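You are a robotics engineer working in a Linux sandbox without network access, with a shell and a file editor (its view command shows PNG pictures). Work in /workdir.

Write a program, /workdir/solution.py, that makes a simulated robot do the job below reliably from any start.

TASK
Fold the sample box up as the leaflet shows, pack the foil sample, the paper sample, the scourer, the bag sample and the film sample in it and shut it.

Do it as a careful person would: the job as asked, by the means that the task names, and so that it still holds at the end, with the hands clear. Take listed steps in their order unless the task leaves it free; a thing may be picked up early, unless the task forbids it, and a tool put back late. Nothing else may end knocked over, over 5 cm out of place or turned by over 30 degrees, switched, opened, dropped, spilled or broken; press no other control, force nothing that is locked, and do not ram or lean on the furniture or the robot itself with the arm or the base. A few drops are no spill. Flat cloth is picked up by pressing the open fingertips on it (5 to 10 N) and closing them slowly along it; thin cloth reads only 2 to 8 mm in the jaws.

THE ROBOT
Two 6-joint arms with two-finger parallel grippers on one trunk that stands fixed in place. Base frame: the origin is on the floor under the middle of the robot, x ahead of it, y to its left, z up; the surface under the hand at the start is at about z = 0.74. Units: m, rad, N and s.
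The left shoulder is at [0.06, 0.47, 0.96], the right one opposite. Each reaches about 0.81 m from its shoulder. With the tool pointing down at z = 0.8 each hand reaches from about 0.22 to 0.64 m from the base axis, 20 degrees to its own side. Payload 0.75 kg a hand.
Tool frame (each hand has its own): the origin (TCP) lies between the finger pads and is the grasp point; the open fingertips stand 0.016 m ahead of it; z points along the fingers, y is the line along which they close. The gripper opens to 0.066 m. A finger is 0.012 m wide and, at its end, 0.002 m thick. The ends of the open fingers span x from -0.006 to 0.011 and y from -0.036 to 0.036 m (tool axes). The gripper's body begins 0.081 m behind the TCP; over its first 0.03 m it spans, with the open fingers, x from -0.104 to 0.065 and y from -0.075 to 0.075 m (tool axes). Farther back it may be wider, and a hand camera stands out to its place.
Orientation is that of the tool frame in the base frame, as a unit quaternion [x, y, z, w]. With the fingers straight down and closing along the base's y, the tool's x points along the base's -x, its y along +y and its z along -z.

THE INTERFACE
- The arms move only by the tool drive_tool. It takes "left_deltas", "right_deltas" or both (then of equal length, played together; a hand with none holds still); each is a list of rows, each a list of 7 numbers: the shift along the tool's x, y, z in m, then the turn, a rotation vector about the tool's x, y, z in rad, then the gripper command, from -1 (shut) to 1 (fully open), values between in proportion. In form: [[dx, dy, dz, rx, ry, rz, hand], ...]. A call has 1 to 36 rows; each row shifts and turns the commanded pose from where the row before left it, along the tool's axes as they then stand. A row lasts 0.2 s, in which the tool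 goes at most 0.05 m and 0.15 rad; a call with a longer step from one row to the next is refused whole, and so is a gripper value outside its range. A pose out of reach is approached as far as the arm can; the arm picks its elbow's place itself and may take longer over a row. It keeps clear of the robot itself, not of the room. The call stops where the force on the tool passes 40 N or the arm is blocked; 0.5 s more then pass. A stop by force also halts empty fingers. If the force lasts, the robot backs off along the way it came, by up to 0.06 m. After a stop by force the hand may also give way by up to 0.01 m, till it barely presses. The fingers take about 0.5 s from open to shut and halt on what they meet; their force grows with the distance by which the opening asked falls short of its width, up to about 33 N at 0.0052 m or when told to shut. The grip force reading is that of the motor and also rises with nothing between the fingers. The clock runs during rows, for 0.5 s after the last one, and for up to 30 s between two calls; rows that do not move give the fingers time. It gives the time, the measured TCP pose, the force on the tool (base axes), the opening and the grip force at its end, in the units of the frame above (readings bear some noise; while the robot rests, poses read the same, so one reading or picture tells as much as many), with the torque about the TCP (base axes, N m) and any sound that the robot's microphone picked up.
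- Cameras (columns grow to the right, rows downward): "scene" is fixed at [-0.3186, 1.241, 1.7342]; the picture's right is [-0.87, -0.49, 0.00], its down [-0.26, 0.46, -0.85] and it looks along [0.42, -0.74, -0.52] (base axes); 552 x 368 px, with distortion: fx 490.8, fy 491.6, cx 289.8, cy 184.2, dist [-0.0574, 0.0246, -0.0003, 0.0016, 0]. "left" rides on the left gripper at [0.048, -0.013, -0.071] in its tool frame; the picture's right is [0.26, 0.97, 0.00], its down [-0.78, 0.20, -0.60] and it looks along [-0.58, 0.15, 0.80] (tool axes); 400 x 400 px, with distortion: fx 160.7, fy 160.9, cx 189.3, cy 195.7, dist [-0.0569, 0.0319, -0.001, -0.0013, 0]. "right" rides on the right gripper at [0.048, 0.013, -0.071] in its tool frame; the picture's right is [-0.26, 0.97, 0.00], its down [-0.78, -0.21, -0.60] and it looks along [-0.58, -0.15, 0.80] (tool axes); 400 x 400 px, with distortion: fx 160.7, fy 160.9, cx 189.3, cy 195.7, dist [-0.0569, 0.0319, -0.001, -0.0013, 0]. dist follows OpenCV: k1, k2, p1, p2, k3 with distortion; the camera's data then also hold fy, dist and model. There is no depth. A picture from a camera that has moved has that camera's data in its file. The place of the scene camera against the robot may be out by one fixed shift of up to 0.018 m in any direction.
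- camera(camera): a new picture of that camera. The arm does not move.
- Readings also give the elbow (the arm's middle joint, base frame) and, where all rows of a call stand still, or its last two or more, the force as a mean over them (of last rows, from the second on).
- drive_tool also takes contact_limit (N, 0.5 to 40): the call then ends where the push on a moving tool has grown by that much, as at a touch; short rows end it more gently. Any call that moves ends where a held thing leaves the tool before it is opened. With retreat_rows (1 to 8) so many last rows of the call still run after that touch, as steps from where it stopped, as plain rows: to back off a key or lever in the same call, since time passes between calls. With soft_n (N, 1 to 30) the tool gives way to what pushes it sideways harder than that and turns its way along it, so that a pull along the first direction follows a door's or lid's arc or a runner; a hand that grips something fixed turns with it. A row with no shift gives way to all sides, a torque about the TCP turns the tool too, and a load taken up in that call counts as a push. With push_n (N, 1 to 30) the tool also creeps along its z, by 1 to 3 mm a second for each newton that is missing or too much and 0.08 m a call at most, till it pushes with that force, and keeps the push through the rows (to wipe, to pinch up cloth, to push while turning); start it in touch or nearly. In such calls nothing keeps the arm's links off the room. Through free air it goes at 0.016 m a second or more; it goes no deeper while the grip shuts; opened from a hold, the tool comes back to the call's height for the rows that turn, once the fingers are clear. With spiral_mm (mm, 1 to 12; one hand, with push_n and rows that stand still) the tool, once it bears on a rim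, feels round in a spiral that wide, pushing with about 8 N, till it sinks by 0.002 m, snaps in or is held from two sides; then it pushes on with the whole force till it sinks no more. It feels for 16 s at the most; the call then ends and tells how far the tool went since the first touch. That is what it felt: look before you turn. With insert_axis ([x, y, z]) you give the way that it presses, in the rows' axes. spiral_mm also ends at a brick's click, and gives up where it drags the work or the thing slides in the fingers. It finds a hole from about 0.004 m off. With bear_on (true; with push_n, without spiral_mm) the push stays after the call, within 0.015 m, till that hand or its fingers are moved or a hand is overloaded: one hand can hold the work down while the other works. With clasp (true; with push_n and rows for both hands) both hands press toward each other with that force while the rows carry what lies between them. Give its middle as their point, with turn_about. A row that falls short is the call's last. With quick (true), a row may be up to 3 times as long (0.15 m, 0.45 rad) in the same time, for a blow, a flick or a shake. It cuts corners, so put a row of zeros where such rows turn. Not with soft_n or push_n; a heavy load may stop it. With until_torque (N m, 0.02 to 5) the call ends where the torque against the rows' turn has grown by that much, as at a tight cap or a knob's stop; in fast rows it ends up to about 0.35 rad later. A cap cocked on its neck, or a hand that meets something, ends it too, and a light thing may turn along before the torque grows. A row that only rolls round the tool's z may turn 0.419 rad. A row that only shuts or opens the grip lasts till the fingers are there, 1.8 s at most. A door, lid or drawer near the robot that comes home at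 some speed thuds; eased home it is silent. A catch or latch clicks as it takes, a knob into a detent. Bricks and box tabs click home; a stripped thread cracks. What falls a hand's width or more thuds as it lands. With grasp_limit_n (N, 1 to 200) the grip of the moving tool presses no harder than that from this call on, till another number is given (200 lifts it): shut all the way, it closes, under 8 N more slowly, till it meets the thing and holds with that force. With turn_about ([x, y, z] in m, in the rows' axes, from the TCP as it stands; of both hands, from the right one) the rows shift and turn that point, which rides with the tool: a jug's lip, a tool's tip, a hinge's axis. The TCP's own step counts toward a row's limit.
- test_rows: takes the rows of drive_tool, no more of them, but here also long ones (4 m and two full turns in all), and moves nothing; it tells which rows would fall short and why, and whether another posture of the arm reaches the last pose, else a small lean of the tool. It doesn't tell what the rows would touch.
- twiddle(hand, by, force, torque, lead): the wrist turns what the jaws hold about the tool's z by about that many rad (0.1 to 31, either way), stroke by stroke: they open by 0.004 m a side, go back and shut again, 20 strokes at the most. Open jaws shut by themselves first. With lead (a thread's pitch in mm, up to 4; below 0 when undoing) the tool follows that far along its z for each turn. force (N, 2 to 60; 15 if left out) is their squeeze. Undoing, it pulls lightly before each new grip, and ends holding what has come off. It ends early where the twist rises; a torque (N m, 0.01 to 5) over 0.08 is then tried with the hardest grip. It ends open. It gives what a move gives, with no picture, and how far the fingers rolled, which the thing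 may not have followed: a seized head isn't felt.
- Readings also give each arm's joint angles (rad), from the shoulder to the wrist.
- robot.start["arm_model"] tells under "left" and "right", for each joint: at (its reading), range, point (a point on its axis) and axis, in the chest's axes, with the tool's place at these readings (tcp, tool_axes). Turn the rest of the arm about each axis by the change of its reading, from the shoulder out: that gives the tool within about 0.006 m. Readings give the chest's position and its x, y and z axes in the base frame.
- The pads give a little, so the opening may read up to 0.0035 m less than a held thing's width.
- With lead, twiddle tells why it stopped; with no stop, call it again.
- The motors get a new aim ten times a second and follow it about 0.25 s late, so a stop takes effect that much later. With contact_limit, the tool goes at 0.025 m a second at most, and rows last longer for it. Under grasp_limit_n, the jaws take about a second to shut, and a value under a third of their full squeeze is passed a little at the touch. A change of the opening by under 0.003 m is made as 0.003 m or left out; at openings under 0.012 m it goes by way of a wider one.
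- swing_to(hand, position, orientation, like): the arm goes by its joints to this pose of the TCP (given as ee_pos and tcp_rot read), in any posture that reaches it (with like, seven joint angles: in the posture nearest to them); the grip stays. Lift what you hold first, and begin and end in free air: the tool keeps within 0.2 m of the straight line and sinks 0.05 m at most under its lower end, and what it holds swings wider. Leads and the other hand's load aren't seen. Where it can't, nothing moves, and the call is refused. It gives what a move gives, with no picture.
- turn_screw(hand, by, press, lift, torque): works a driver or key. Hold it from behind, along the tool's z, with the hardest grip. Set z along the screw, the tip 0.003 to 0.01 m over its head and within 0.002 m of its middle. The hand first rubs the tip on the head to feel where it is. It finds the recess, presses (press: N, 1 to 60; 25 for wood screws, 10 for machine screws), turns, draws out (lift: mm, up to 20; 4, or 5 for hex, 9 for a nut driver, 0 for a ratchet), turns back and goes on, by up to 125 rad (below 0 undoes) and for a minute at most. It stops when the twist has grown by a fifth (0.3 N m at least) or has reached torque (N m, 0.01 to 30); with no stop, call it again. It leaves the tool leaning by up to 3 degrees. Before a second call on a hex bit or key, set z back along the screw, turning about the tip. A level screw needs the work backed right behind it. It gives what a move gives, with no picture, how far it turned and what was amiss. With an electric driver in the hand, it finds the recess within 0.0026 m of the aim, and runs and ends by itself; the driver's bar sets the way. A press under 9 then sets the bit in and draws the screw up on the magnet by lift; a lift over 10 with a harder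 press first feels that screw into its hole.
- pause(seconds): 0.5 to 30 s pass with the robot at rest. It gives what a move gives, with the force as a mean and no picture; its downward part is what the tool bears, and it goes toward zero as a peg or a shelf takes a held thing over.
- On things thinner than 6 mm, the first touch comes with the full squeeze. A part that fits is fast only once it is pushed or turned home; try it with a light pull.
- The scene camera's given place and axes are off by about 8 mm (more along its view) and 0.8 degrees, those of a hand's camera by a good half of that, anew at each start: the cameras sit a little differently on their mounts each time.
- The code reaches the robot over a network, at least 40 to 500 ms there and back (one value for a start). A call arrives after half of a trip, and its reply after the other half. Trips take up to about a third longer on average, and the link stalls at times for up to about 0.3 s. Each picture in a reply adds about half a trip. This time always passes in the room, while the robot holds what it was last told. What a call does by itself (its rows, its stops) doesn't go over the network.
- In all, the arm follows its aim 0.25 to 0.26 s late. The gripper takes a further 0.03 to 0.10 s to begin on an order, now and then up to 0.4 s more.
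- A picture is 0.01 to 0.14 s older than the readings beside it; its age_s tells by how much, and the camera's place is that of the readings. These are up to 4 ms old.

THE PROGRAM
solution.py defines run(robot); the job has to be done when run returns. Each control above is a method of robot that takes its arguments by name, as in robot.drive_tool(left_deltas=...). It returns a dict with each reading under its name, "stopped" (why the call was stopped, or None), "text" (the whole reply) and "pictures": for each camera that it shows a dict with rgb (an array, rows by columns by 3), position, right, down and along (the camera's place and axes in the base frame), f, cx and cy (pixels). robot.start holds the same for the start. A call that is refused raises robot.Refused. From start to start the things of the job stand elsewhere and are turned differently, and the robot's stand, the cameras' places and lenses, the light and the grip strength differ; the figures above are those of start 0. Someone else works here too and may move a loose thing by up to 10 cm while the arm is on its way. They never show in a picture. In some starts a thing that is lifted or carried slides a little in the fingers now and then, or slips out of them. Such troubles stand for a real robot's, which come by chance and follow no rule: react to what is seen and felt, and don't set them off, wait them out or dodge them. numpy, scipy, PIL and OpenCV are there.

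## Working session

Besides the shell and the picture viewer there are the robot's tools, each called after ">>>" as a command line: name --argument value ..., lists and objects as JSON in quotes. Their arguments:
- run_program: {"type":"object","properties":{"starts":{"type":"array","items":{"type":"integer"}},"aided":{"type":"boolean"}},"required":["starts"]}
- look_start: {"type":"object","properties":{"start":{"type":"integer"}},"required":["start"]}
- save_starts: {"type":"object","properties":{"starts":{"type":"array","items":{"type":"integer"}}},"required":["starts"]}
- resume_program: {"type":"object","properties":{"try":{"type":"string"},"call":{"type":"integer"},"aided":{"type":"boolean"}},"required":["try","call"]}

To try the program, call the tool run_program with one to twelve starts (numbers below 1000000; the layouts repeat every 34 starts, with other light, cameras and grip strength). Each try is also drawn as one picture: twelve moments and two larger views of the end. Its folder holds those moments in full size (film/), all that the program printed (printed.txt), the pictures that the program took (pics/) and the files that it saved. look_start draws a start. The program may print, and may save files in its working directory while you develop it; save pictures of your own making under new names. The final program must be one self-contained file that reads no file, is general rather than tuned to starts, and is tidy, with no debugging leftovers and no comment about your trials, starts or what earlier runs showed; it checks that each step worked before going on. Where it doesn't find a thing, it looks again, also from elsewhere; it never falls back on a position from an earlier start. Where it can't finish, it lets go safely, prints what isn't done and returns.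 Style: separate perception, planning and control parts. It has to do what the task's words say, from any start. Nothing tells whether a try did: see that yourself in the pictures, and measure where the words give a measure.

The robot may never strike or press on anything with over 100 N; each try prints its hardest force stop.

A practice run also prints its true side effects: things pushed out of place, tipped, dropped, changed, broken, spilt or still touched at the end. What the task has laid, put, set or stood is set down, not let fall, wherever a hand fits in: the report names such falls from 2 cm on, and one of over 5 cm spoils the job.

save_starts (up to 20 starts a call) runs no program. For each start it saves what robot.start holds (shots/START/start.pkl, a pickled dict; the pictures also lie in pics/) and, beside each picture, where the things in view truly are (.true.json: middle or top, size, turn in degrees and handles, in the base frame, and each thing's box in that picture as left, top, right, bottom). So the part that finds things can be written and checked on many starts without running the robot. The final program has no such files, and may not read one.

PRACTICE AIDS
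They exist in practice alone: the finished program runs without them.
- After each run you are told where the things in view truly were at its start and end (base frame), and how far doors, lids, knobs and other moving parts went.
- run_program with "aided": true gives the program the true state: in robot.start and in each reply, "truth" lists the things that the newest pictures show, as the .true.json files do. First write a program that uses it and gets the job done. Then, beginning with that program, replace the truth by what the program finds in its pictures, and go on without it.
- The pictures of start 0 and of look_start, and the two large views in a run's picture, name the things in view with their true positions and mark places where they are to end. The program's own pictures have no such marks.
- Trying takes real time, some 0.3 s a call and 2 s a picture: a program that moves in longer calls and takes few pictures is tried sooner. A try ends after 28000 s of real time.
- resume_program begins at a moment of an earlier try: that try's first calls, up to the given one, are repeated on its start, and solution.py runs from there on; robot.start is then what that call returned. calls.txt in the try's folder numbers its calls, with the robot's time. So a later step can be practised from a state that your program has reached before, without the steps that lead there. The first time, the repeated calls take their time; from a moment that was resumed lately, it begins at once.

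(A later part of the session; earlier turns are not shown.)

View /workdir/runs/104_start241/film.png

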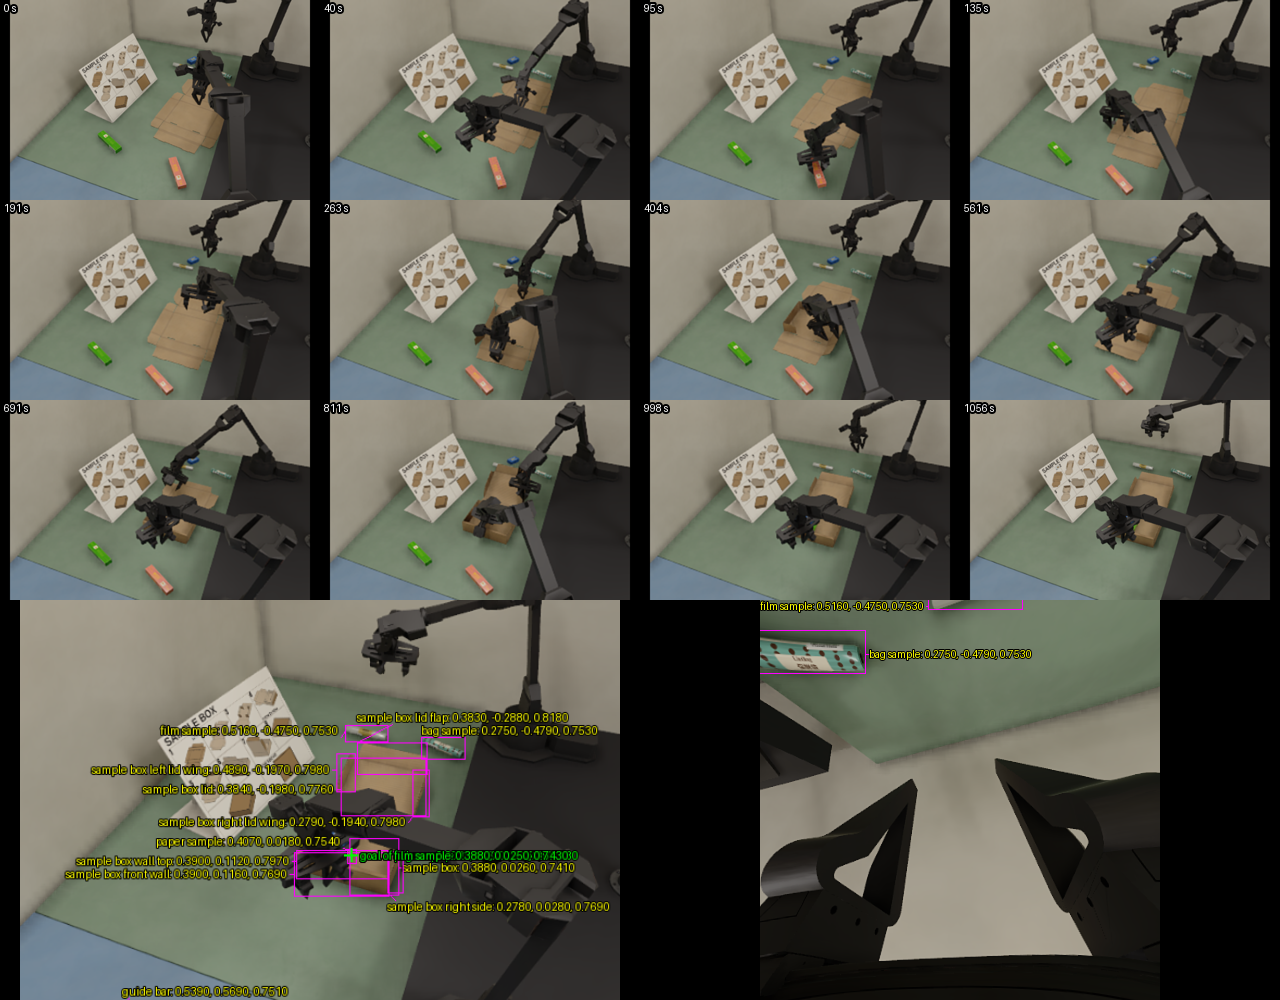

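```bash
cd /workdir && ls src dev && wc -l src/*.py && cat src/f_job.py
```

```text
dev:
base.py
bundle.py
bundle2.py
dry.py
dry2.py
e.py
fake.py
flat.py
fmax.py
h1.py
h2.py
hist.py
lastdefs.py
lib.py
lib0.py
lift.py
lk.py
mont.py
o.sh
pk.py
rect.py
retrack.py
roll.py
sheet.py
tmpl.py
tr.py

src:
a_geometry.py
b_models.py
c_perception.py
d_planning.py
e_control.py
e_moves.py
e_moves2.py
f_job.py
z_dev.py
   118 src/a_geometry.py
   216 src/b_models.py
   307 src/c_perception.py
   227 src/d_planning.py
   219 src/e_control.py
   423 src/e_moves.py
    41 src/e_moves2.py
   495 src/f_job.py
    82 src/z_dev.py
  2128 total
# ======================================================================================================
# The job
# ======================================================================================================

# The box is worked on at three places, each within reach of both hands: near the robot for its far side,
# further out for the other creases, and in between for packing.
FAR_STATION, MAIN_STATION, PACK_STATION = np.array([(335, 25, -1), (420, 30, -3), (390, 30, 0)], float)
PLACED, STRAYED = (10, 14, 4), (15, 20, 6.5)      # how near to its station it is put, and how far it may stray
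PARKED = {"left": frame(aim(-30, 10), (360, 330, 980)), "right": frame(aim(30, 10), (360, -330, 980))}

# Tool poses (x, y, height, azimuth, lean, spin) over the flat blank that differ enough to show each joint's error.
CALIBRATION_POSES = {
    "left": [(370, 80, 270, 0, 0, 0), (300, -60, 200, -90, 30, 180), (360, 230, 300, -60, 60, -165),
             (460, 220, 140, -90, 45, -150), (310, 110, 170, -135, 60, -165), (310, 60, 200, -150, 60, -15),
             (390, 160, 110, -120, 60, 0), (320, 220, 110, -75, 30, 30), (440, 30, 170, 0, 60, 135),
             (460, 70, 110, -15, 45, 180)],
    "right": [(370, -80, 270, 0, 0, 0), (340, -90, 300, 150, 60, 180), (410, -250, 140, 90, 60, -135),
              (340, -250, 140, 45, 15, 90), (300, 10, 140, 90, 45, 90), (380, -230, 110, 90, 60, 105),
              (320, -10, 110, 120, 60, 15), (450, -150, 170, 150, 15, -15), (400, -60, 170, -30, 45, 165),
              (460, -190, 300, 0, 45, -105)]}

# Views for finding samples (x, y, azimuth, lean): first the usual ones, then those for when one is missing.
SURVEYS = {"left": ([(450, 240, 90, 5), (450, 400, 90, 15)],
                    [(580, 310, 45, 25), (330, 310, 90, 10), (420, 90, -45, 15)]),
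           "right": ([(450, -310, -90, 5), (450, -450, -90, 15), (450, -590, -90, 35)],
                     [(580, -420, -60, 25), (330, -420, -90, 15), (420, -170, 45, 10), (400, -40, 45, 20)])}
SURVEY_AREAS = {"left": (220, 790, -60, 520), "right": (220, 790, -700, 120)}

# Views of the box, one from over the part of interest and one from across the box: the share of that part's x
# and the distance along y from it at which the view is aimed, and the tool's distance, azimuth, lean and spin.
BOX_VIEWS = {"left": [(0.4, 30, 255, -40, 18, 35), (-0.35, 20, 235, -90, 30, 0)],
             "right": [(0.4, -30, 255, 40, 18, -35), (-0.35, -20, 235, 90, 30, 0)]}

SidePlan = namedtuple("SidePlan", "station flip lift_at lift_to sweep_at sweep_to lean front_hold back_hold")
SIDE_PLANS = {"far": SidePlan(FAR_STATION, 1, 62, 39, 55, 156, -20,
                              Hold((-32, -47), 90, 27, 0, 24, 50), Hold((-30, 45), -90, 33, 0, 14, 50)),
              "near": SidePlan(MAIN_STATION, -1, -55, 36, -50, 163, 10,
                               Hold((12, -55), 70, 30, 180, 25, 4), Hold((24, 25), -65, 32, -90, 16, 4))}
FRONT_HOLD = Hold((0, -55), 90, 28, 180, 20, 4)
LID_HOLD = Hold((10, -120), -85, 46, 0, 24, 2)
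EAR_GRIPS = {"far front ear": (1, -12), "far back ear": (-1, 12), "near front ear": (-1, 10), "near back ear": (1, -5)}
FLOOR_HOLD = Hold((0, -10), -90, 28, 180, 20, 2)
LIFTED = 10.5               # a panel raised by this angle has room for a finger under its edge


class Job:
    """The steps of the job, each repeated until a look shows that it has worked."""

    def __init__(self, robot):
        self.link = Link(robot)
        self.arms = self.link.arms
        self.left, self.right = self.arms.values()
        self.roles = dict.fromkeys(HANDS, "working")      # or "parked", or the Hold that it keeps
        self.table_hues = dict.fromkeys(HANDS)
        self.surveys = {}
        self.box = Box((400, 10, 0))
        self.station = None                               # where the box is to be worked on
        self.lying = {}                                   # places of the samples on the table
        self.packed = {}                                  # poses, in the box frame, of those in the box
        self.latched = False

    def steps(self):
        yield "find the blank and calibrate the arms", self.calibrate_arms
        yield "find the samples", self.find_samples
        yield "clear a space to work in", self.clear_space
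        for end in ENDS:
            yield f"place the blank for its {end} side", lambda end=end: self.place_box(SIDE_PLANS[end].station)
            yield f"fold up the {end} side", lambda end=end: self.fold_side(end)
            yield f"fold in the {end} ears", lambda end=end: self.fold_ears(end)
        yield "raise the front wall", self.raise_front_wall
        yield "roll the inner wall over and latch it", self.latch_inner_wall
        yield "place the box for its lid", lambda: self.place_box(MAIN_STATION)
        yield "crease the lid's wings and flap", self.fold_wings_and_flap
        yield "raise the back wall", self.raise_back_wall
        yield "place the box for packing", lambda: self.place_box(PACK_STATION)
        for kind in KINDS:
            yield f"pack the {kind.name}", lambda kind=kind: self.pack(kind)
        yield "shut the lid", self.shut

    def until(self, done, action, tries=4, loose=None):
        """Repeats an action until it has had its effect. After a mishap the hands back off and look afresh."""
        reason, shaken = "it did not take", False
        for attempt in range(tries + 1):
            try:
                if shaken:
                    self.back_off()
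                    if loose is not None:
                        self.overview(loose)
                    shaken = False
                if done():
                    return
                if attempt < tries:
                    action()
            except Trouble as trouble:
                reason, shaken = str(trouble), True
                print("Backing off:", reason)
        raise Trouble(reason)

    # ---- who does what

    def other(self, arm):
        return self.right if arm is self.left else self.left

    def free(self, arm):
        """Ends an arm's hold, if it has one, so that it can work."""
        if isinstance(self.roles[arm.hand], Hold):
            arm.rise(100)
        self.roles[arm.hand] = "working"
        return arm

    def park(self, arm):
        if self.roles[arm.hand] != "parked":
            self.free(arm).swing(PARKED[arm.hand])
            self.roles[arm.hand] = "parked"

    def alone(self, arm):
        """An arm, with the other one out of its way."""
        self.park(self.other(arm))
        return self.free(arm)

    def helped(self, arm, hold):
        """An arm, with the other one holding the box down for it."""
        helper = self.other(arm)
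        if self.roles[helper.hand] != hold:
            self.park(arm)
            hold_down(self.free(helper), self.box, hold)
            self.roles[helper.hand] = hold
        return self.free(arm)

    def back_off(self):
        """Lets go of the card and takes both hands up and away."""
        for arm in self.arms.values():
            if self.roles[arm.hand] != "parked":
                self.roles[arm.hand], arm.carrying = "working", None
                arm.restart()
                arm.stay(gap=min(OPEN, arm.gap + 14), wait=2)
                arm.rise(max(5.0, TABLE + 150 - arm.goal[2, 3]))
        for arm in self.arms.values():
            self.park(arm)

    # ---- looking

    def view(self, arm):
        return arm.photograph(self.table_hues[arm.hand])[0]

    def box_views(self, arm, panels):
        """Views of the box that favour these panels."""
        middles = [apply(inverse(self.box.pose) @ pose, [*PANELS[name].outline.mean(0), 0])
                   for name, pose in zip(PANELS, self.box.frames()) if name in panels]
        x, y, _ = np.mean(middles or [(0, -60 * arm.sign, 0)], 0)
        views, higher = [], max(0.0, Box.shape.placed(self.box.frames())[:, 2].max() - TABLE - 150)
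        for share, offset, height, *orientation in BOX_VIEWS[arm.hand]:
            pose = self.box.pose @ view_pose((share * x, 0.7 * y + offset, 0), aim(*orientation), height + higher)
            arm.swing(drawn_in(arm, pose, 570))
            views.append(self.view(arm))
        return views

    def update_box(self, views, loose):
        box = track_box(views, self.box, loose)
        if box_agreement(views, box) < 0.85:
            searched = track_box(views, search_box(views, self.box, 120, 30), loose)
            box = max(box, searched, key=lambda box: box_agreement(views, box))
            if box_agreement(views, box) < 0.7:
                raise Trouble("the box does not look as it should")
        ears = [name for name in loose if name.endswith(" ear") and box.angles[name] > -15 and loose[name][1] > 90]
        self.box = box.changed(angles={ear: angle_by_contrast(views, box, ear, -15, 110) for ear in ears})

    def look(self, arm, loose=None, expected=None):
        """Measures the box's place, and the creases in `loose` within their ranges."""
        self.box = self.box.changed(angles=expected)
        self.update_box(self.box_views(arm, loose or {}), loose or {})

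    def overview(self, loose):
        views = [view for arm in self.arms.values() for view in self.box_views(self.alone(arm), loose)]
        self.update_box(views, loose)

    def calibrate_arms(self):
        """Finds each arm's errors from views of the flat blank. If that is moved meanwhile, the views are retaken."""
        for _ in range(3):
            shots, misfits = [], []
            for hand, poses in CALIBRATION_POSES.items():
                arm, found = self.alone(self.arms[hand]), False
                for x, y, height, *orientation in poses:
                    try:
                        arm.swing(frame(aim(*orientation), (x, y, TABLE + height)))
                    except Trouble:
                        continue
                    if arm.gap < OPEN - 3:
                        arm.stay(gap=OPEN, wait=2)
                    view, q = arm.photograph(self.table_hues[hand])
                    guess = self.box if found else search_box([view], self.box, 130, 42)
                    edges = match_blank(view, guess)
                    if edges is not None:
                        self.table_hues[hand], found = view.table_hue, True
                        shots.append((arm, q, view, edges))
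                        self.box, misfits = calibrate(shots, guess)
            good = [shot for shot, misfit in zip(shots, misfits) if misfit < 1]
            if all(sum(shot[0] is arm for shot in good) >= 7 for arm in self.arms.values()):
                self.box, _ = calibrate(good, self.box)
                return
            for arm in self.arms.values():
                arm.errors = np.zeros(18)
        raise Trouble("the views of the blank do not agree")

    def survey(self, arm, spots):
        views = []
        for x, y, *orientation in spots:
            arm.swing(view_pose((x, y, TABLE), aim(*orientation), 270))
            views.append(self.view(arm))
        return views

    def find(self, views, kind, area):
        """A sample's place within an area, where it may also lie on or in the box; None if the views don't show it."""
        clues = [Clues(view, kind, self.box, self.packed) for view in views]
        place = find_sample(clues, area)
        base = 0 if place is None else self.resting(kind, place)[2, 3] - kind.pose(place)[2, 3]
        return find_sample(clues, around(place, 70), base) if base else place

    def seek(self, kinds):
        """Looks over one side of the table for these samples, from more places if one is missing."""
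        arm, views = self.alone(self.arms[kinds[0].hand]), []
        for spots in SURVEYS[arm.hand]:
            views += self.survey(arm, spots)
            if arm is self.right:
                arm.barriers = [LEAFLET, wall_obstacle(find_wall(views))]
            found = {kind: self.find(views, kind, SURVEY_AREAS[arm.hand]) for kind in kinds}
            if all(place is not None for place in found.values()):
                self.surveys[arm.hand] = views
                self.lying.update(found)
                return
        raise Trouble("cannot find the " + " or the ".join(kind.name for kind in kinds if found[kind] is None))

    def find_samples(self):
        for hand in reversed(HANDS):
            kinds = [kind for kind in KINDS if kind.hand == hand]
            self.until(lambda: kinds[0] in self.lying, lambda: self.seek(kinds), 2)

    def spot(self, arm, kind):
        """Looks for a sample from where the hand is. Tells how far it lies from where it was thought to."""
        known = self.lying[kind]
        place = self.find([self.view(arm)], kind, around(known, 120))
        if place is None:
            self.seek([kind])
            return np.inf
        place[2] = known[2] + wrap(place[2] - known[2], 180)
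        self.lying[kind] = place
        return np.linalg.norm(place - known)

    # ---- carrying samples

    def packed_obstacles(self):
        return [sample_obstacle(kind, self.box.pose @ pose) for kind, pose in self.packed.items()]

    def sample_obstacles(self, without):
        lying = [sample_obstacle(kind, kind.pose(place)) for kind, place in self.lying.items() if kind is not without]
        return lying + self.packed_obstacles()

    def resting(self, kind, place):
        return resting_pose(kind, place, box_obstacles(self.box) + self.packed_obstacles())

    def plan(self, kind, places, rough):
        arm, source = self.arms[kind.hand], self.resting(kind, self.lying[kind])
        obstacles = FURNITURE + arm.barriers + box_obstacles(self.box) + self.sample_obstacles(kind)
        return plan_carry(arm, kind, source, [self.resting(kind, place) for place in places], obstacles, rough)

    def carry(self, kind, plan, height, aside=(0, 0)):
        """Takes a sample to the plan's target. Tells whether it did; if the sample has moved, it doesn't."""
        arm = self.alone(self.arms[kind.hand])

        def take():
            return self.resting(kind, self.lying[kind]) @ plan.grip.take

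        arm.opening = opening_for(kind)
        arm.glide(lookout(arm, take()))
        if self.spot(arm, kind) > 18:
            return False
        for _ in range(3):
            arm.move(above(arm, take(), 42))
            off = self.spot(arm, kind)
            if off > 18:
                return False
            if off < 4:
                break
        try:
            pick_up(arm, kind, take())
            set_down(arm, plan.target @ plan.grip.held, height, aside)
        finally:
            if arm.carrying:        # the way was barred: it goes back to where it lay
                arm.restart()
                set_down(arm, take(), height)
        self.lying[kind] = np.r_[plan.target[:2, 3], bearing(plan.target[:2, 0])]
        return True

    def set_aside(self, kind, barred):
        """Moves a sample to a free place within easy reach."""
        arm = self.arms[kind.hand]
        places = parking_places(arm, kind, self.lying[kind], self.sample_obstacles(kind), barred,
                                lambda points: shows_bare_table(self.surveys[kind.hand], points))
        plan = self.plan(kind, places, True)
        if plan is None:
            raise Trouble(f"there is no way to take the {kind.name}")
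        if self.carry(kind, plan, 70):
            self.spot(arm, kind)

    def clear_space(self):
        barred = keep_out([self.box.place, FAR_STATION, MAIN_STATION])
        for kind in reversed(KINDS):
            self.until(lambda: clearances(footprint(kind, self.lying[kind]), barred).min() > 0,
                       lambda: self.set_aside(kind, barred), 5)

    def pack(self, kind):
        def settle(pose):
            self.packed[kind] = inverse(self.box.pose) @ pose
            del self.lying[kind]

        def action():
            arm, source = self.alone(self.arms[kind.hand]), self.resting(kind, self.lying[kind])
            slot = apply(self.box.pose, (*kind.slot, 0))[:2]
            plan = self.plan(kind, [np.r_[slot, self.box.place[2] + turn] for turn in (90, -90)], False)
            if lies_inside(kind, source, self.box) and (plan is None or distance(source, plan.target) < 12):
                settle(source)
            elif plan is None:
                self.set_aside(kind, keep_out([self.box.place] * 2))
            elif self.carry(kind, plan, 118 if arm is self.left else 168, 10 * self.box.pose[:2, 1]):
                if Clues(self.view(arm), kind, self.box, self.packed).show(plan.target):
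                    settle(plan.target)
                else:
                    self.seek([kind])

        self.until(lambda: kind in self.packed, action, 8, {"back wall": (0, 44)})

    # ---- folding

    def drag_box(self):
        def easy_spot(arm, ys):
            def cost(spot):
                poses = [fingertip_at(base, (*spot, CARD), DOWN) for base in (self.box.pose, on_table(*self.station))]
                awkward = max(max(arm.stretch(pose) - 535, abs(pose[0, 3] - 385) - 95, 0) for pose in poses)
                return awkward + (abs(spot[0]) - 2 * abs(spot[1])) / 20

            return min(itertools.product(range(-60, 61, 20), ys), key=cost)

        flat_to = 165 if front_slope(self.box) < 8 else 105 if self.box.angles["front wall"] < 5 else 30
        rows = {self.left: range(30, flat_to + 1, 15), self.right: range(-270, -179, 15)}
        drag(self.box, self.station, {self.free(arm): easy_spot(arm, ys) for arm, ys in rows.items()})

    def box_within(self, tolerance):
        return (np.abs(self.box.place - self.station) < tolerance).all()

    def place_box(self, station):
        def action():
            if self.latched:
                shift_box(self.alone(self.left), self.box, station)
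            else:
                self.drag_box()
            self.box = self.box.changed(station)
            self.look(self.alone(self.left))

        self.station = station
        self.look(self.alone(self.left))
        self.until(lambda: self.box_within(PLACED), action, 6, {})

    def work(self, done, action, loose, tries=4):
        """Repeats a move on the box until it has had its effect, putting the box back first whenever it has strayed."""
        def placed_action():
            nonlocal tolerance
            if not self.box_within(tolerance):
                self.place_box(self.station)
            tolerance = PLACED      # after a mishap, the next try starts from the exact place
            action()
            tolerance = STRAYED

        tolerance = STRAYED
        self.until(done, placed_action, tries, loose)

    def raise_edge(self, arm, name, along, flip, top, inset=None):
        """Lifts a flat panel's edge far enough for a finger to get under it, squeezing harder if it slips."""
        def action():
            squeeze, aside = next(variants)
            lift(self.alone(arm), self.box, name, along + aside, flip, top, squeeze, inset)
            self.look(arm, loose, {name: 15})

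        loose, variants = {name: (0, 44)}, iter([(9, 0), (12, 0), (14, -10), (16, 10), (11, -5), (18, 5)])
        self.work(lambda: self.box.angles[name] > LIFTED, action, loose, 6)

    def fold_side(self, end):
        """A side must not end up leaning inward, where a wing would land on it; so a second sweep is a shorter one."""
        def action():
            top = plan.sweep_to if self.box.angles[side] < 70 else 148
            arm = self.helped(self.left, plan.front_hold)
            overfold(arm, self.right, self.box, side, plan.sweep_at, plan.flip, top, plan.lean)
            self.look(arm, loose, {side: 86, **dict.fromkeys(ears, -25)})

        plan, side, ears = SIDE_PLANS[end], f"{end} side", [f"{end} front ear", f"{end} back ear"]
        loose = {side: (0, 110), **dict.fromkeys(ears, (-60, 20))}
        self.raise_edge(self.left, side, plan.lift_at, plan.flip, plan.lift_to)
        self.work(lambda: self.box.angles[side] > 78, action, loose)

    def fold_ears(self, end):
        plan = SIDE_PLANS[end]
        for arm, ear, hold in ((self.left, f"{end} front ear", plan.front_hold),
                               (self.right, f"{end} back ear", plan.back_hold)):
            def action():
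                if self.box.angles[ear] < 58:
                    twist_ear(self.helped(arm, hold), self.box, ear)
                    self.look(arm, loose, {ear: 76})
                else:
                    nip_ear(self.helped(arm, hold), self.box, ear, *EAR_GRIPS[ear])
                    self.look(arm, loose, {ear: 90})

            loose = {ear: (-60, 110), f"{end} side": (60, 110)}
            self.look(self.helped(arm, hold), {ear: (-60, 20)})
            self.work(lambda: self.box.angles[ear] > 84, action, loose, 7)

    def raise_front_wall(self):
        def turn():
            turn_inner_wall(self.helped(self.left, FRONT_HOLD), self.box)
            self.look(self.left, {"inner wall": (0, 90)}, {"inner wall": 57})

        def hoist():
            hoist_front_wall(self.helped(self.left, FRONT_HOLD), self.box)
            self.look(self.left, loose, {"front wall": 20})

        loose = {"front wall": (0, 50), "inner wall": (0, 90)}
        self.raise_edge(self.left, "inner wall", 0, 1, 45, inset=5)
        self.work(lambda: front_slope(self.box) > 42, turn, loose)
        self.work(lambda: self.box.angles["front wall"] > 14, hoist, loose)

    def latch_inner_wall(self):
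        def action():
            if not self.link.clicked:
                roll_front_wall(self.helped(self.left, FRONT_HOLD), self.box)
                latch_front_wall(self.left, self.free(self.right), self.box)
            if self.link.clicked:
                self.look(self.alone(self.left), {"front wall": (40, 94)}, square)
                self.latched = self.link.clicked = self.box.angles["front wall"] > 78
            if not self.latched:
                self.look(self.alone(self.left), loose, {"front wall": 54, "wall top": 36, "inner wall": 72})

        square = dict.fromkeys(["front wall", "wall top", "inner wall", "far side", "near side",
                                "far front ear", "near front ear"], 90)
        loose, self.link.clicked = {"front wall": (10, 90), "inner wall": (50, 110)}, False
        self.work(lambda: self.latched, action, loose, 5)
        self.box = self.box.changed(angles=square)

    def fold_wings_and_flap(self):
        def fold(name, least, move):
            def action():
                move(self.helped(self.right, LID_HOLD))
                self.look(self.right, loose, {name: least + 9})

            loose = {name: (0, 120)}
            self.work(lambda: self.box.angles[name] > least, action, loose)

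        for name, along in (("near wing", 245), ("far wing", -245), ("flap", 0)):
            self.raise_edge(self.right, name, along, -1, 33)
        fold("near wing", 83, lambda arm: overfold(arm, self.left, self.box, "near wing", 225, -1, 175))
        fold("far wing", 83, lambda arm: overfold(arm, self.left, self.box, "far wing", -225, 1, 175))
        fold("flap", 45, lambda arm: crease_flap(arm, self.box))

    def raise_back_wall(self):
        def action():
            hoist_back_wall(self.helped(self.right, FLOOR_HOLD), self.box)
            self.look(self.right, {"back wall": (0, 44)}, {"back wall": 18})

        self.work(lambda: self.box.angles["back wall"] > 14, action, {"back wall": (0, 60)})

    def shut(self):
        def action():
            self.park(self.right)
            box, self.box = self.box, self.box.changed(angles=sprung_open)
            shut_lid(self.free(self.left), self.free(self.right), box)
            self.look(self.alone(self.right), loose, tucked_in)

        sprung_open = {"back wall": 40, "lid": 35}
        tucked_in = {"back wall": 89, "lid": 91, "flap": 88, "far wing": 90, "near wing": 90}
        loose = {"lid": (0, 94), "back wall": (10, 94), "flap": (44, 92)}
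        self.look(self.alone(self.right))
        self.work(lambda: self.box.angles["back wall"] + self.box.angles["lid"] > 175, action, loose, 3)
        self.park(self.right)


def run(robot):
    job = Job(robot)
    steps = list(job.steps())
    for number, (name, step) in enumerate(steps):
        try:
            step()
        except Trouble as trouble:
            print(f"Could not {name}: {trouble}.")
            print("Not done:", "; ".join(name for name, _ in steps[number:]))
            with contextlib.suppress(Trouble):
                job.back_off()
            return
    print("The box is folded, packed and shut.")
```

```bash
cd /workdir && cat src/d_planning.py
```

```text
# ======================================================================================================
# Planning
# ======================================================================================================

OPEN = 66.0                 # widest opening of the jaws
TIP = 16.0                  # the fingertips stand this far ahead of the tool's origin
TIP_EDGES = (-0.5, 8.5)     # their extent along the tool's x
TIP_MIDDLE = 4.0


def aim(azimuth, lean, spin=0):
    """Tool orientation with the fingers leaning from straight down toward an azimuth, spun about themselves."""
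    return rot("z", azimuth) @ rot("y", -lean) @ DOWN @ rot("z", spin)


def fingertip_at(base, point, rotation, x=TIP_MIDDLE, y=0.0):
    """Tool pose that puts the spot (x, y) of the fingertips' plane on a point; both given in the frame `base`."""
    return base @ frame(rotation, point) @ shift(-x, -y, -TIP)


def lowest_edge(rotation):
    """Where along the tool's x the fingertip comes lowest."""
    slope = rotation[2, 0]
    return TIP_MIDDLE if abs(slope) < 0.02 else TIP_EDGES[int(slope < 0)]


def straddle(base, outward, point, tilt, gap, flip, finger, lean=0):
    """Tool pose with the jaws open along the direction `outward` of the frame `base`.

    The tip of the inner (-1) or outer (1) finger lies at `point` = (outward, sideways, up). `tilt` raises
    the outer finger, `lean` turns the tool about the jaws' line, and `flip` picks one of the two spins.
    """
    rotation = rot("y", -tilt) @ rot("x", lean) @ np.array([[0, flip, 0], [flip, 0, 0], [0, 0, -1.0]])
    spot = lowest_edge(rotation), finger * flip * (gap + 1) / 2
    return fingertip_at(base @ frame(rot("z", outward)), point, rotation, *spot)


@lru_cache(maxsize=None)
def gripper_points(gap):
    """Points on the gripper's surface, in the tool frame."""
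    points = []
    for back in (0, 6, 13, 22, 33, 47, 63, 85):
        spread = min(back, 63) / 63
        for x in np.linspace(-0.5 - 26 * spread, 8.5 + 22 * spread, 3):
            points += [(x, side * (gap / 2 + depth), TIP - back) for side in (1, -1) for depth in (0, 2 + 29 * spread)]
    points += itertools.product((-22, 22), np.linspace(-75, 75, 7), (-77, -100))
    points += itertools.product((45, 65), (-22, 0, 22), (-66, -100))
    points += itertools.product((-60, -88, -115), (-28, 0, 28), (-95, -138))
    points += [(*(38 * polar(angle)), z) for angle in range(0, 360, 45) for z in (-130, -165, -200, -230)]
    return np.array(points, float)


def view_pose(target, rotation, height):
    """Tool pose whose camera, free of the fingers, looks along them at a target `height` ahead of the tool."""
    return frame(rotation, np.array(target) - rotation @ [40, 0, height])


Obstacle = namedtuple("Obstacle", "pose low high")
Grip = namedtuple("Grip", "cost take held")
Carry = namedtuple("Carry", "cost grip target")

FURNITURE = [Obstacle(np.eye(4), (-500, -1000, 0), (1500, 1000, TABLE)),          # the table
             Obstacle(np.eye(4), (-500, -1000, 0), (175, 1000, 865)),             # the robot's platform
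             Obstacle(np.eye(4), (0, 380, 0), (150, 560, 1020)),                  # its shoulders
             Obstacle(np.eye(4), (0, -560, 0), (150, -380, 1020))]
LEAFLET = Obstacle(np.eye(4), (610, -170, 0), (900, 110, TABLE + 200))            # the zone behind the work area
REACH = 582.0               # farthest that a wrist goes from its shoulder
GRIP_DEPTH = 17.0           # how far the fingertips reach down a sample's sides


def box_obstacles(box):
    """The box's panels; the outer walls are thickened outward so that no point slips through them."""
    def underside(name):
        return 0 if name in ("floor", "wall top", "inner wall") or name.endswith(" ear") else -20

    return [Obstacle(pose, (*panel.outline.min(0), underside(name)), (*panel.outline.max(0), CARD))
            for pose, (name, panel) in zip(box.frames(), PANELS.items())]


def wall_obstacle(line):
    return Obstacle(on_table(*line), (-1000, -500, 0), (1000, 5, 2000))


def sample_obstacle(kind, pose):
    """A lying sample, less the little by which a finger's sloping back may nudge it aside."""
    return Obstacle(pose, (0, 3, 0) - kind.size / 2, kind.size / 2 - (0, 3, 0))


def clearances(points, obstacles):
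    """Each point's distance from the nearest obstacle; below zero inside one."""
    least = np.full(len(points), np.inf)
    for pose, low, high in obstacles:
        local = apply(inverse(pose), points)
        beyond = np.maximum(low - local, local - high)
        least = np.minimum(least, np.linalg.norm(np.maximum(beyond, 0), axis=1) + np.minimum(beyond.max(1), 0))
    return least


def gripper_fits(pose, gap, obstacles):
    points = gripper_points(gap)
    return (clearances(apply(pose, points), obstacles) > np.where(points[:, 2] > -50, 0.5, 10)).all()


def kept_clear(arm, pose):
    """The pose, drawn toward the middle of the arm's work area as far as it takes to pass its barriers."""
    points, inward = gripper_points(OPEN), np.array([380, 0.6 * arm.shoulder[1], pose[2, 3]]) - pose[:3, 3]
    for part in np.linspace(0, 1, 25):
        drawn = shift(*part * inward) @ pose
        if clearances(apply(drawn, points), arm.barriers).min() > 12:
            break
    return drawn


def drawn_in(arm, pose, reach):
    """The pose, drawn toward the shoulder until the wrist is within this reach."""
    inward = (arm.shoulder - pose[:3, 3]) * [1, 1, 0]
    return shift(*inward / np.linalg.norm(inward) * 1.1 * max(0.0, arm.stretch(pose) - reach)) @ pose


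def above(arm, pose, height):
    """The pose raised, and drawn toward the shoulder as far as the arm's reach asks."""
    return drawn_in(arm, shift(z=height) @ pose, max(arm.stretch(pose), 560))


def lookout(arm, pose):
    """A pose over a grip from which the hand's camera has the sample in view."""
    return kept_clear(arm, drawn_in(arm, shift(z=70) @ pose @ shift(z=-85), max(arm.stretch(pose), 560)))


def strain(arm, pose):
    """How awkward a pose is for an arm: 0 where it is easy, infinite where it is out of reach."""
    stretch = arm.stretch(pose)
    if stretch > REACH:
        return np.inf
    postures = [arm.joints_for(pose), arm.joints_for(above(arm, pose, 140))]
    if any(q is None or q[4] < 0.3 or arm.room(q) < 0.12 for q in postures):
        return np.inf
    return max(0.0, stretch - 535) / 12 + 8 * max(0.0, 0.55 - min(q[4] for q in postures))


def grips(kind, rough):
    """Ways to take a sample across its width, as tool poses in its frame: when taking and once it is held.

    Rough grips come askew or off the middle, so that the sample turns into line as the jaws shut.
    """
    slants = itertools.product((0, -10, 10, -18, 18), (0, -15, 15, -28, 28), (0, -25, 25)) if rough else [(0, 0, 0)]
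    for (tilt, skew, offset), spin, lean in itertools.product(slants, (0, 180), range(-48, 49, 6 + 6 * rough)):
        if abs(offset) < kind.length / 4:
            square = aim(0, lean, spin)
            point = (offset + 5 * sin(lean), 0, kind.height / 2 - GRIP_DEPTH - (kind.height - 22))
            held = fingertip_at(np.eye(4), point, square, lowest_edge(square))
            take = shift(z=25 * abs(sin(tilt)) - bool(tilt)) @ frame(rot("z", skew) @ rot("x", tilt)) @ held
            yield Grip(abs(lean) / 15 + abs(tilt) / 4 + abs(skew) / 8 + abs(offset) / 12, take, held)


def opening_for(kind):
    """The jaws' opening for coming down over a sample."""
    return min(OPEN, kind.width + 30)


def plan_carry(arm, kind, source, targets, obstacles, rough=False):
    """The easiest way to take a sample at one pose and set it down at one of several; None if there is none."""
    takes = [(grip.cost + strain(arm, source @ grip.take), grip) for grip in grips(kind, rough)]
    best = Carry(np.inf, None, None)
    for cost, grip in sorted(takes, key=lambda entry: entry[0]):
        if cost >= best.cost:
            break
        take = source @ grip.take
        if not gripper_fits(take, opening_for(kind), obstacles) or arm.joints_for(lookout(arm, take)) is None:
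            continue
        for target in targets:
            put = target @ grip.held
            total = cost + strain(arm, put)
            if total < best.cost and gripper_fits(put, kind.width + 3, obstacles):
                best = Carry(total, grip, target)
    return best if best.grip else None


def footprint(kind, place, margin=0):
    """Points on the table under a lying sample, and as far around it as `margin`."""
    grid = np.mgrid[-0.5:0.51:0.125, -0.5:0.51:0.25, 0:1].reshape(3, -1).T
    return apply(on_table(*place), grid * (kind.size + 2 * margin))


def resting_pose(kind, place, obstacles):
    """A sample's pose when it lies at a place, on the table or on the more or less level ones among the obstacles."""
    level, heights = [obstacle for obstacle in obstacles if obstacle.pose[2, 2] > 0.9], np.arange(70) + 0.9
    tops = [max(heights[clearances(point + heights[:, None] * UP, level) <= 0], default=0)
            for point in footprint(kind, place)]
    return kind.pose(place, np.percentile(tops, 70))


def lies_inside(kind, pose, box):
    """Whether a sample at this pose is within the walls and under the lid's level."""
    return (np.abs(apply(inverse(box.pose) @ pose, kind.shape.points)) < (112, 90, 54)).all()


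def keep_out(route):
    """Where no sample may lie while the flat blank goes along a route of places and is worked on at its stops."""
    passes = [(place, 12) for first, last in zip(route, route[1:]) for place in np.linspace(first, last, 6)]
    stops = [(place, 36) for place in route[1:]]
    return [Obstacle(pose, np.array(low) - margin, np.array(high) + margin)
            for place, margin in passes + stops for pose, low, high in box_obstacles(Box(place))]


def parking_places(arm, kind, now, others, barred, is_bare, count=8):
    """Free places within easy reach where a sample may wait: the handiest first, and cramped ones last."""
    def cost(place):
        reach = np.linalg.norm(place[:2] - arm.shoulder[:2])
        return np.linalg.norm(place[:2] - now[:2]) + 3 * max(0, reach - 440) + abs(wrap(place[2] - now[2], 180))

    def handy(place):
        takes = (kind.pose(place) @ grip.take for grip in grips(kind, False) if grip.cost < 1.3)
        return any(strain(arm, take) < 3 and gripper_fits(take, opening_for(kind), FURNITURE + arm.barriers)
                   for take in takes)

    def suits(place, room):
        under = footprint(kind, place)
        return (under[:, 0].min() > 270 and is_bare(footprint(kind, place, 12))
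                and clearances(under, others).min() > room and clearances(under, barred).min() > 6 and handy(place))

    grid = itertools.product(range(300, 581, 20), -arm.sign * np.arange(300, 621, 15), range(0, 180, 30))
    places = sorted(np.array(list(grid), float), key=cost)
    free = (place for room in (40, 28, 16) for place in places if suits(place, room))
    return [place + [0, 0, turn] for place in itertools.islice(free, count) for turn in (0, 180)]
```

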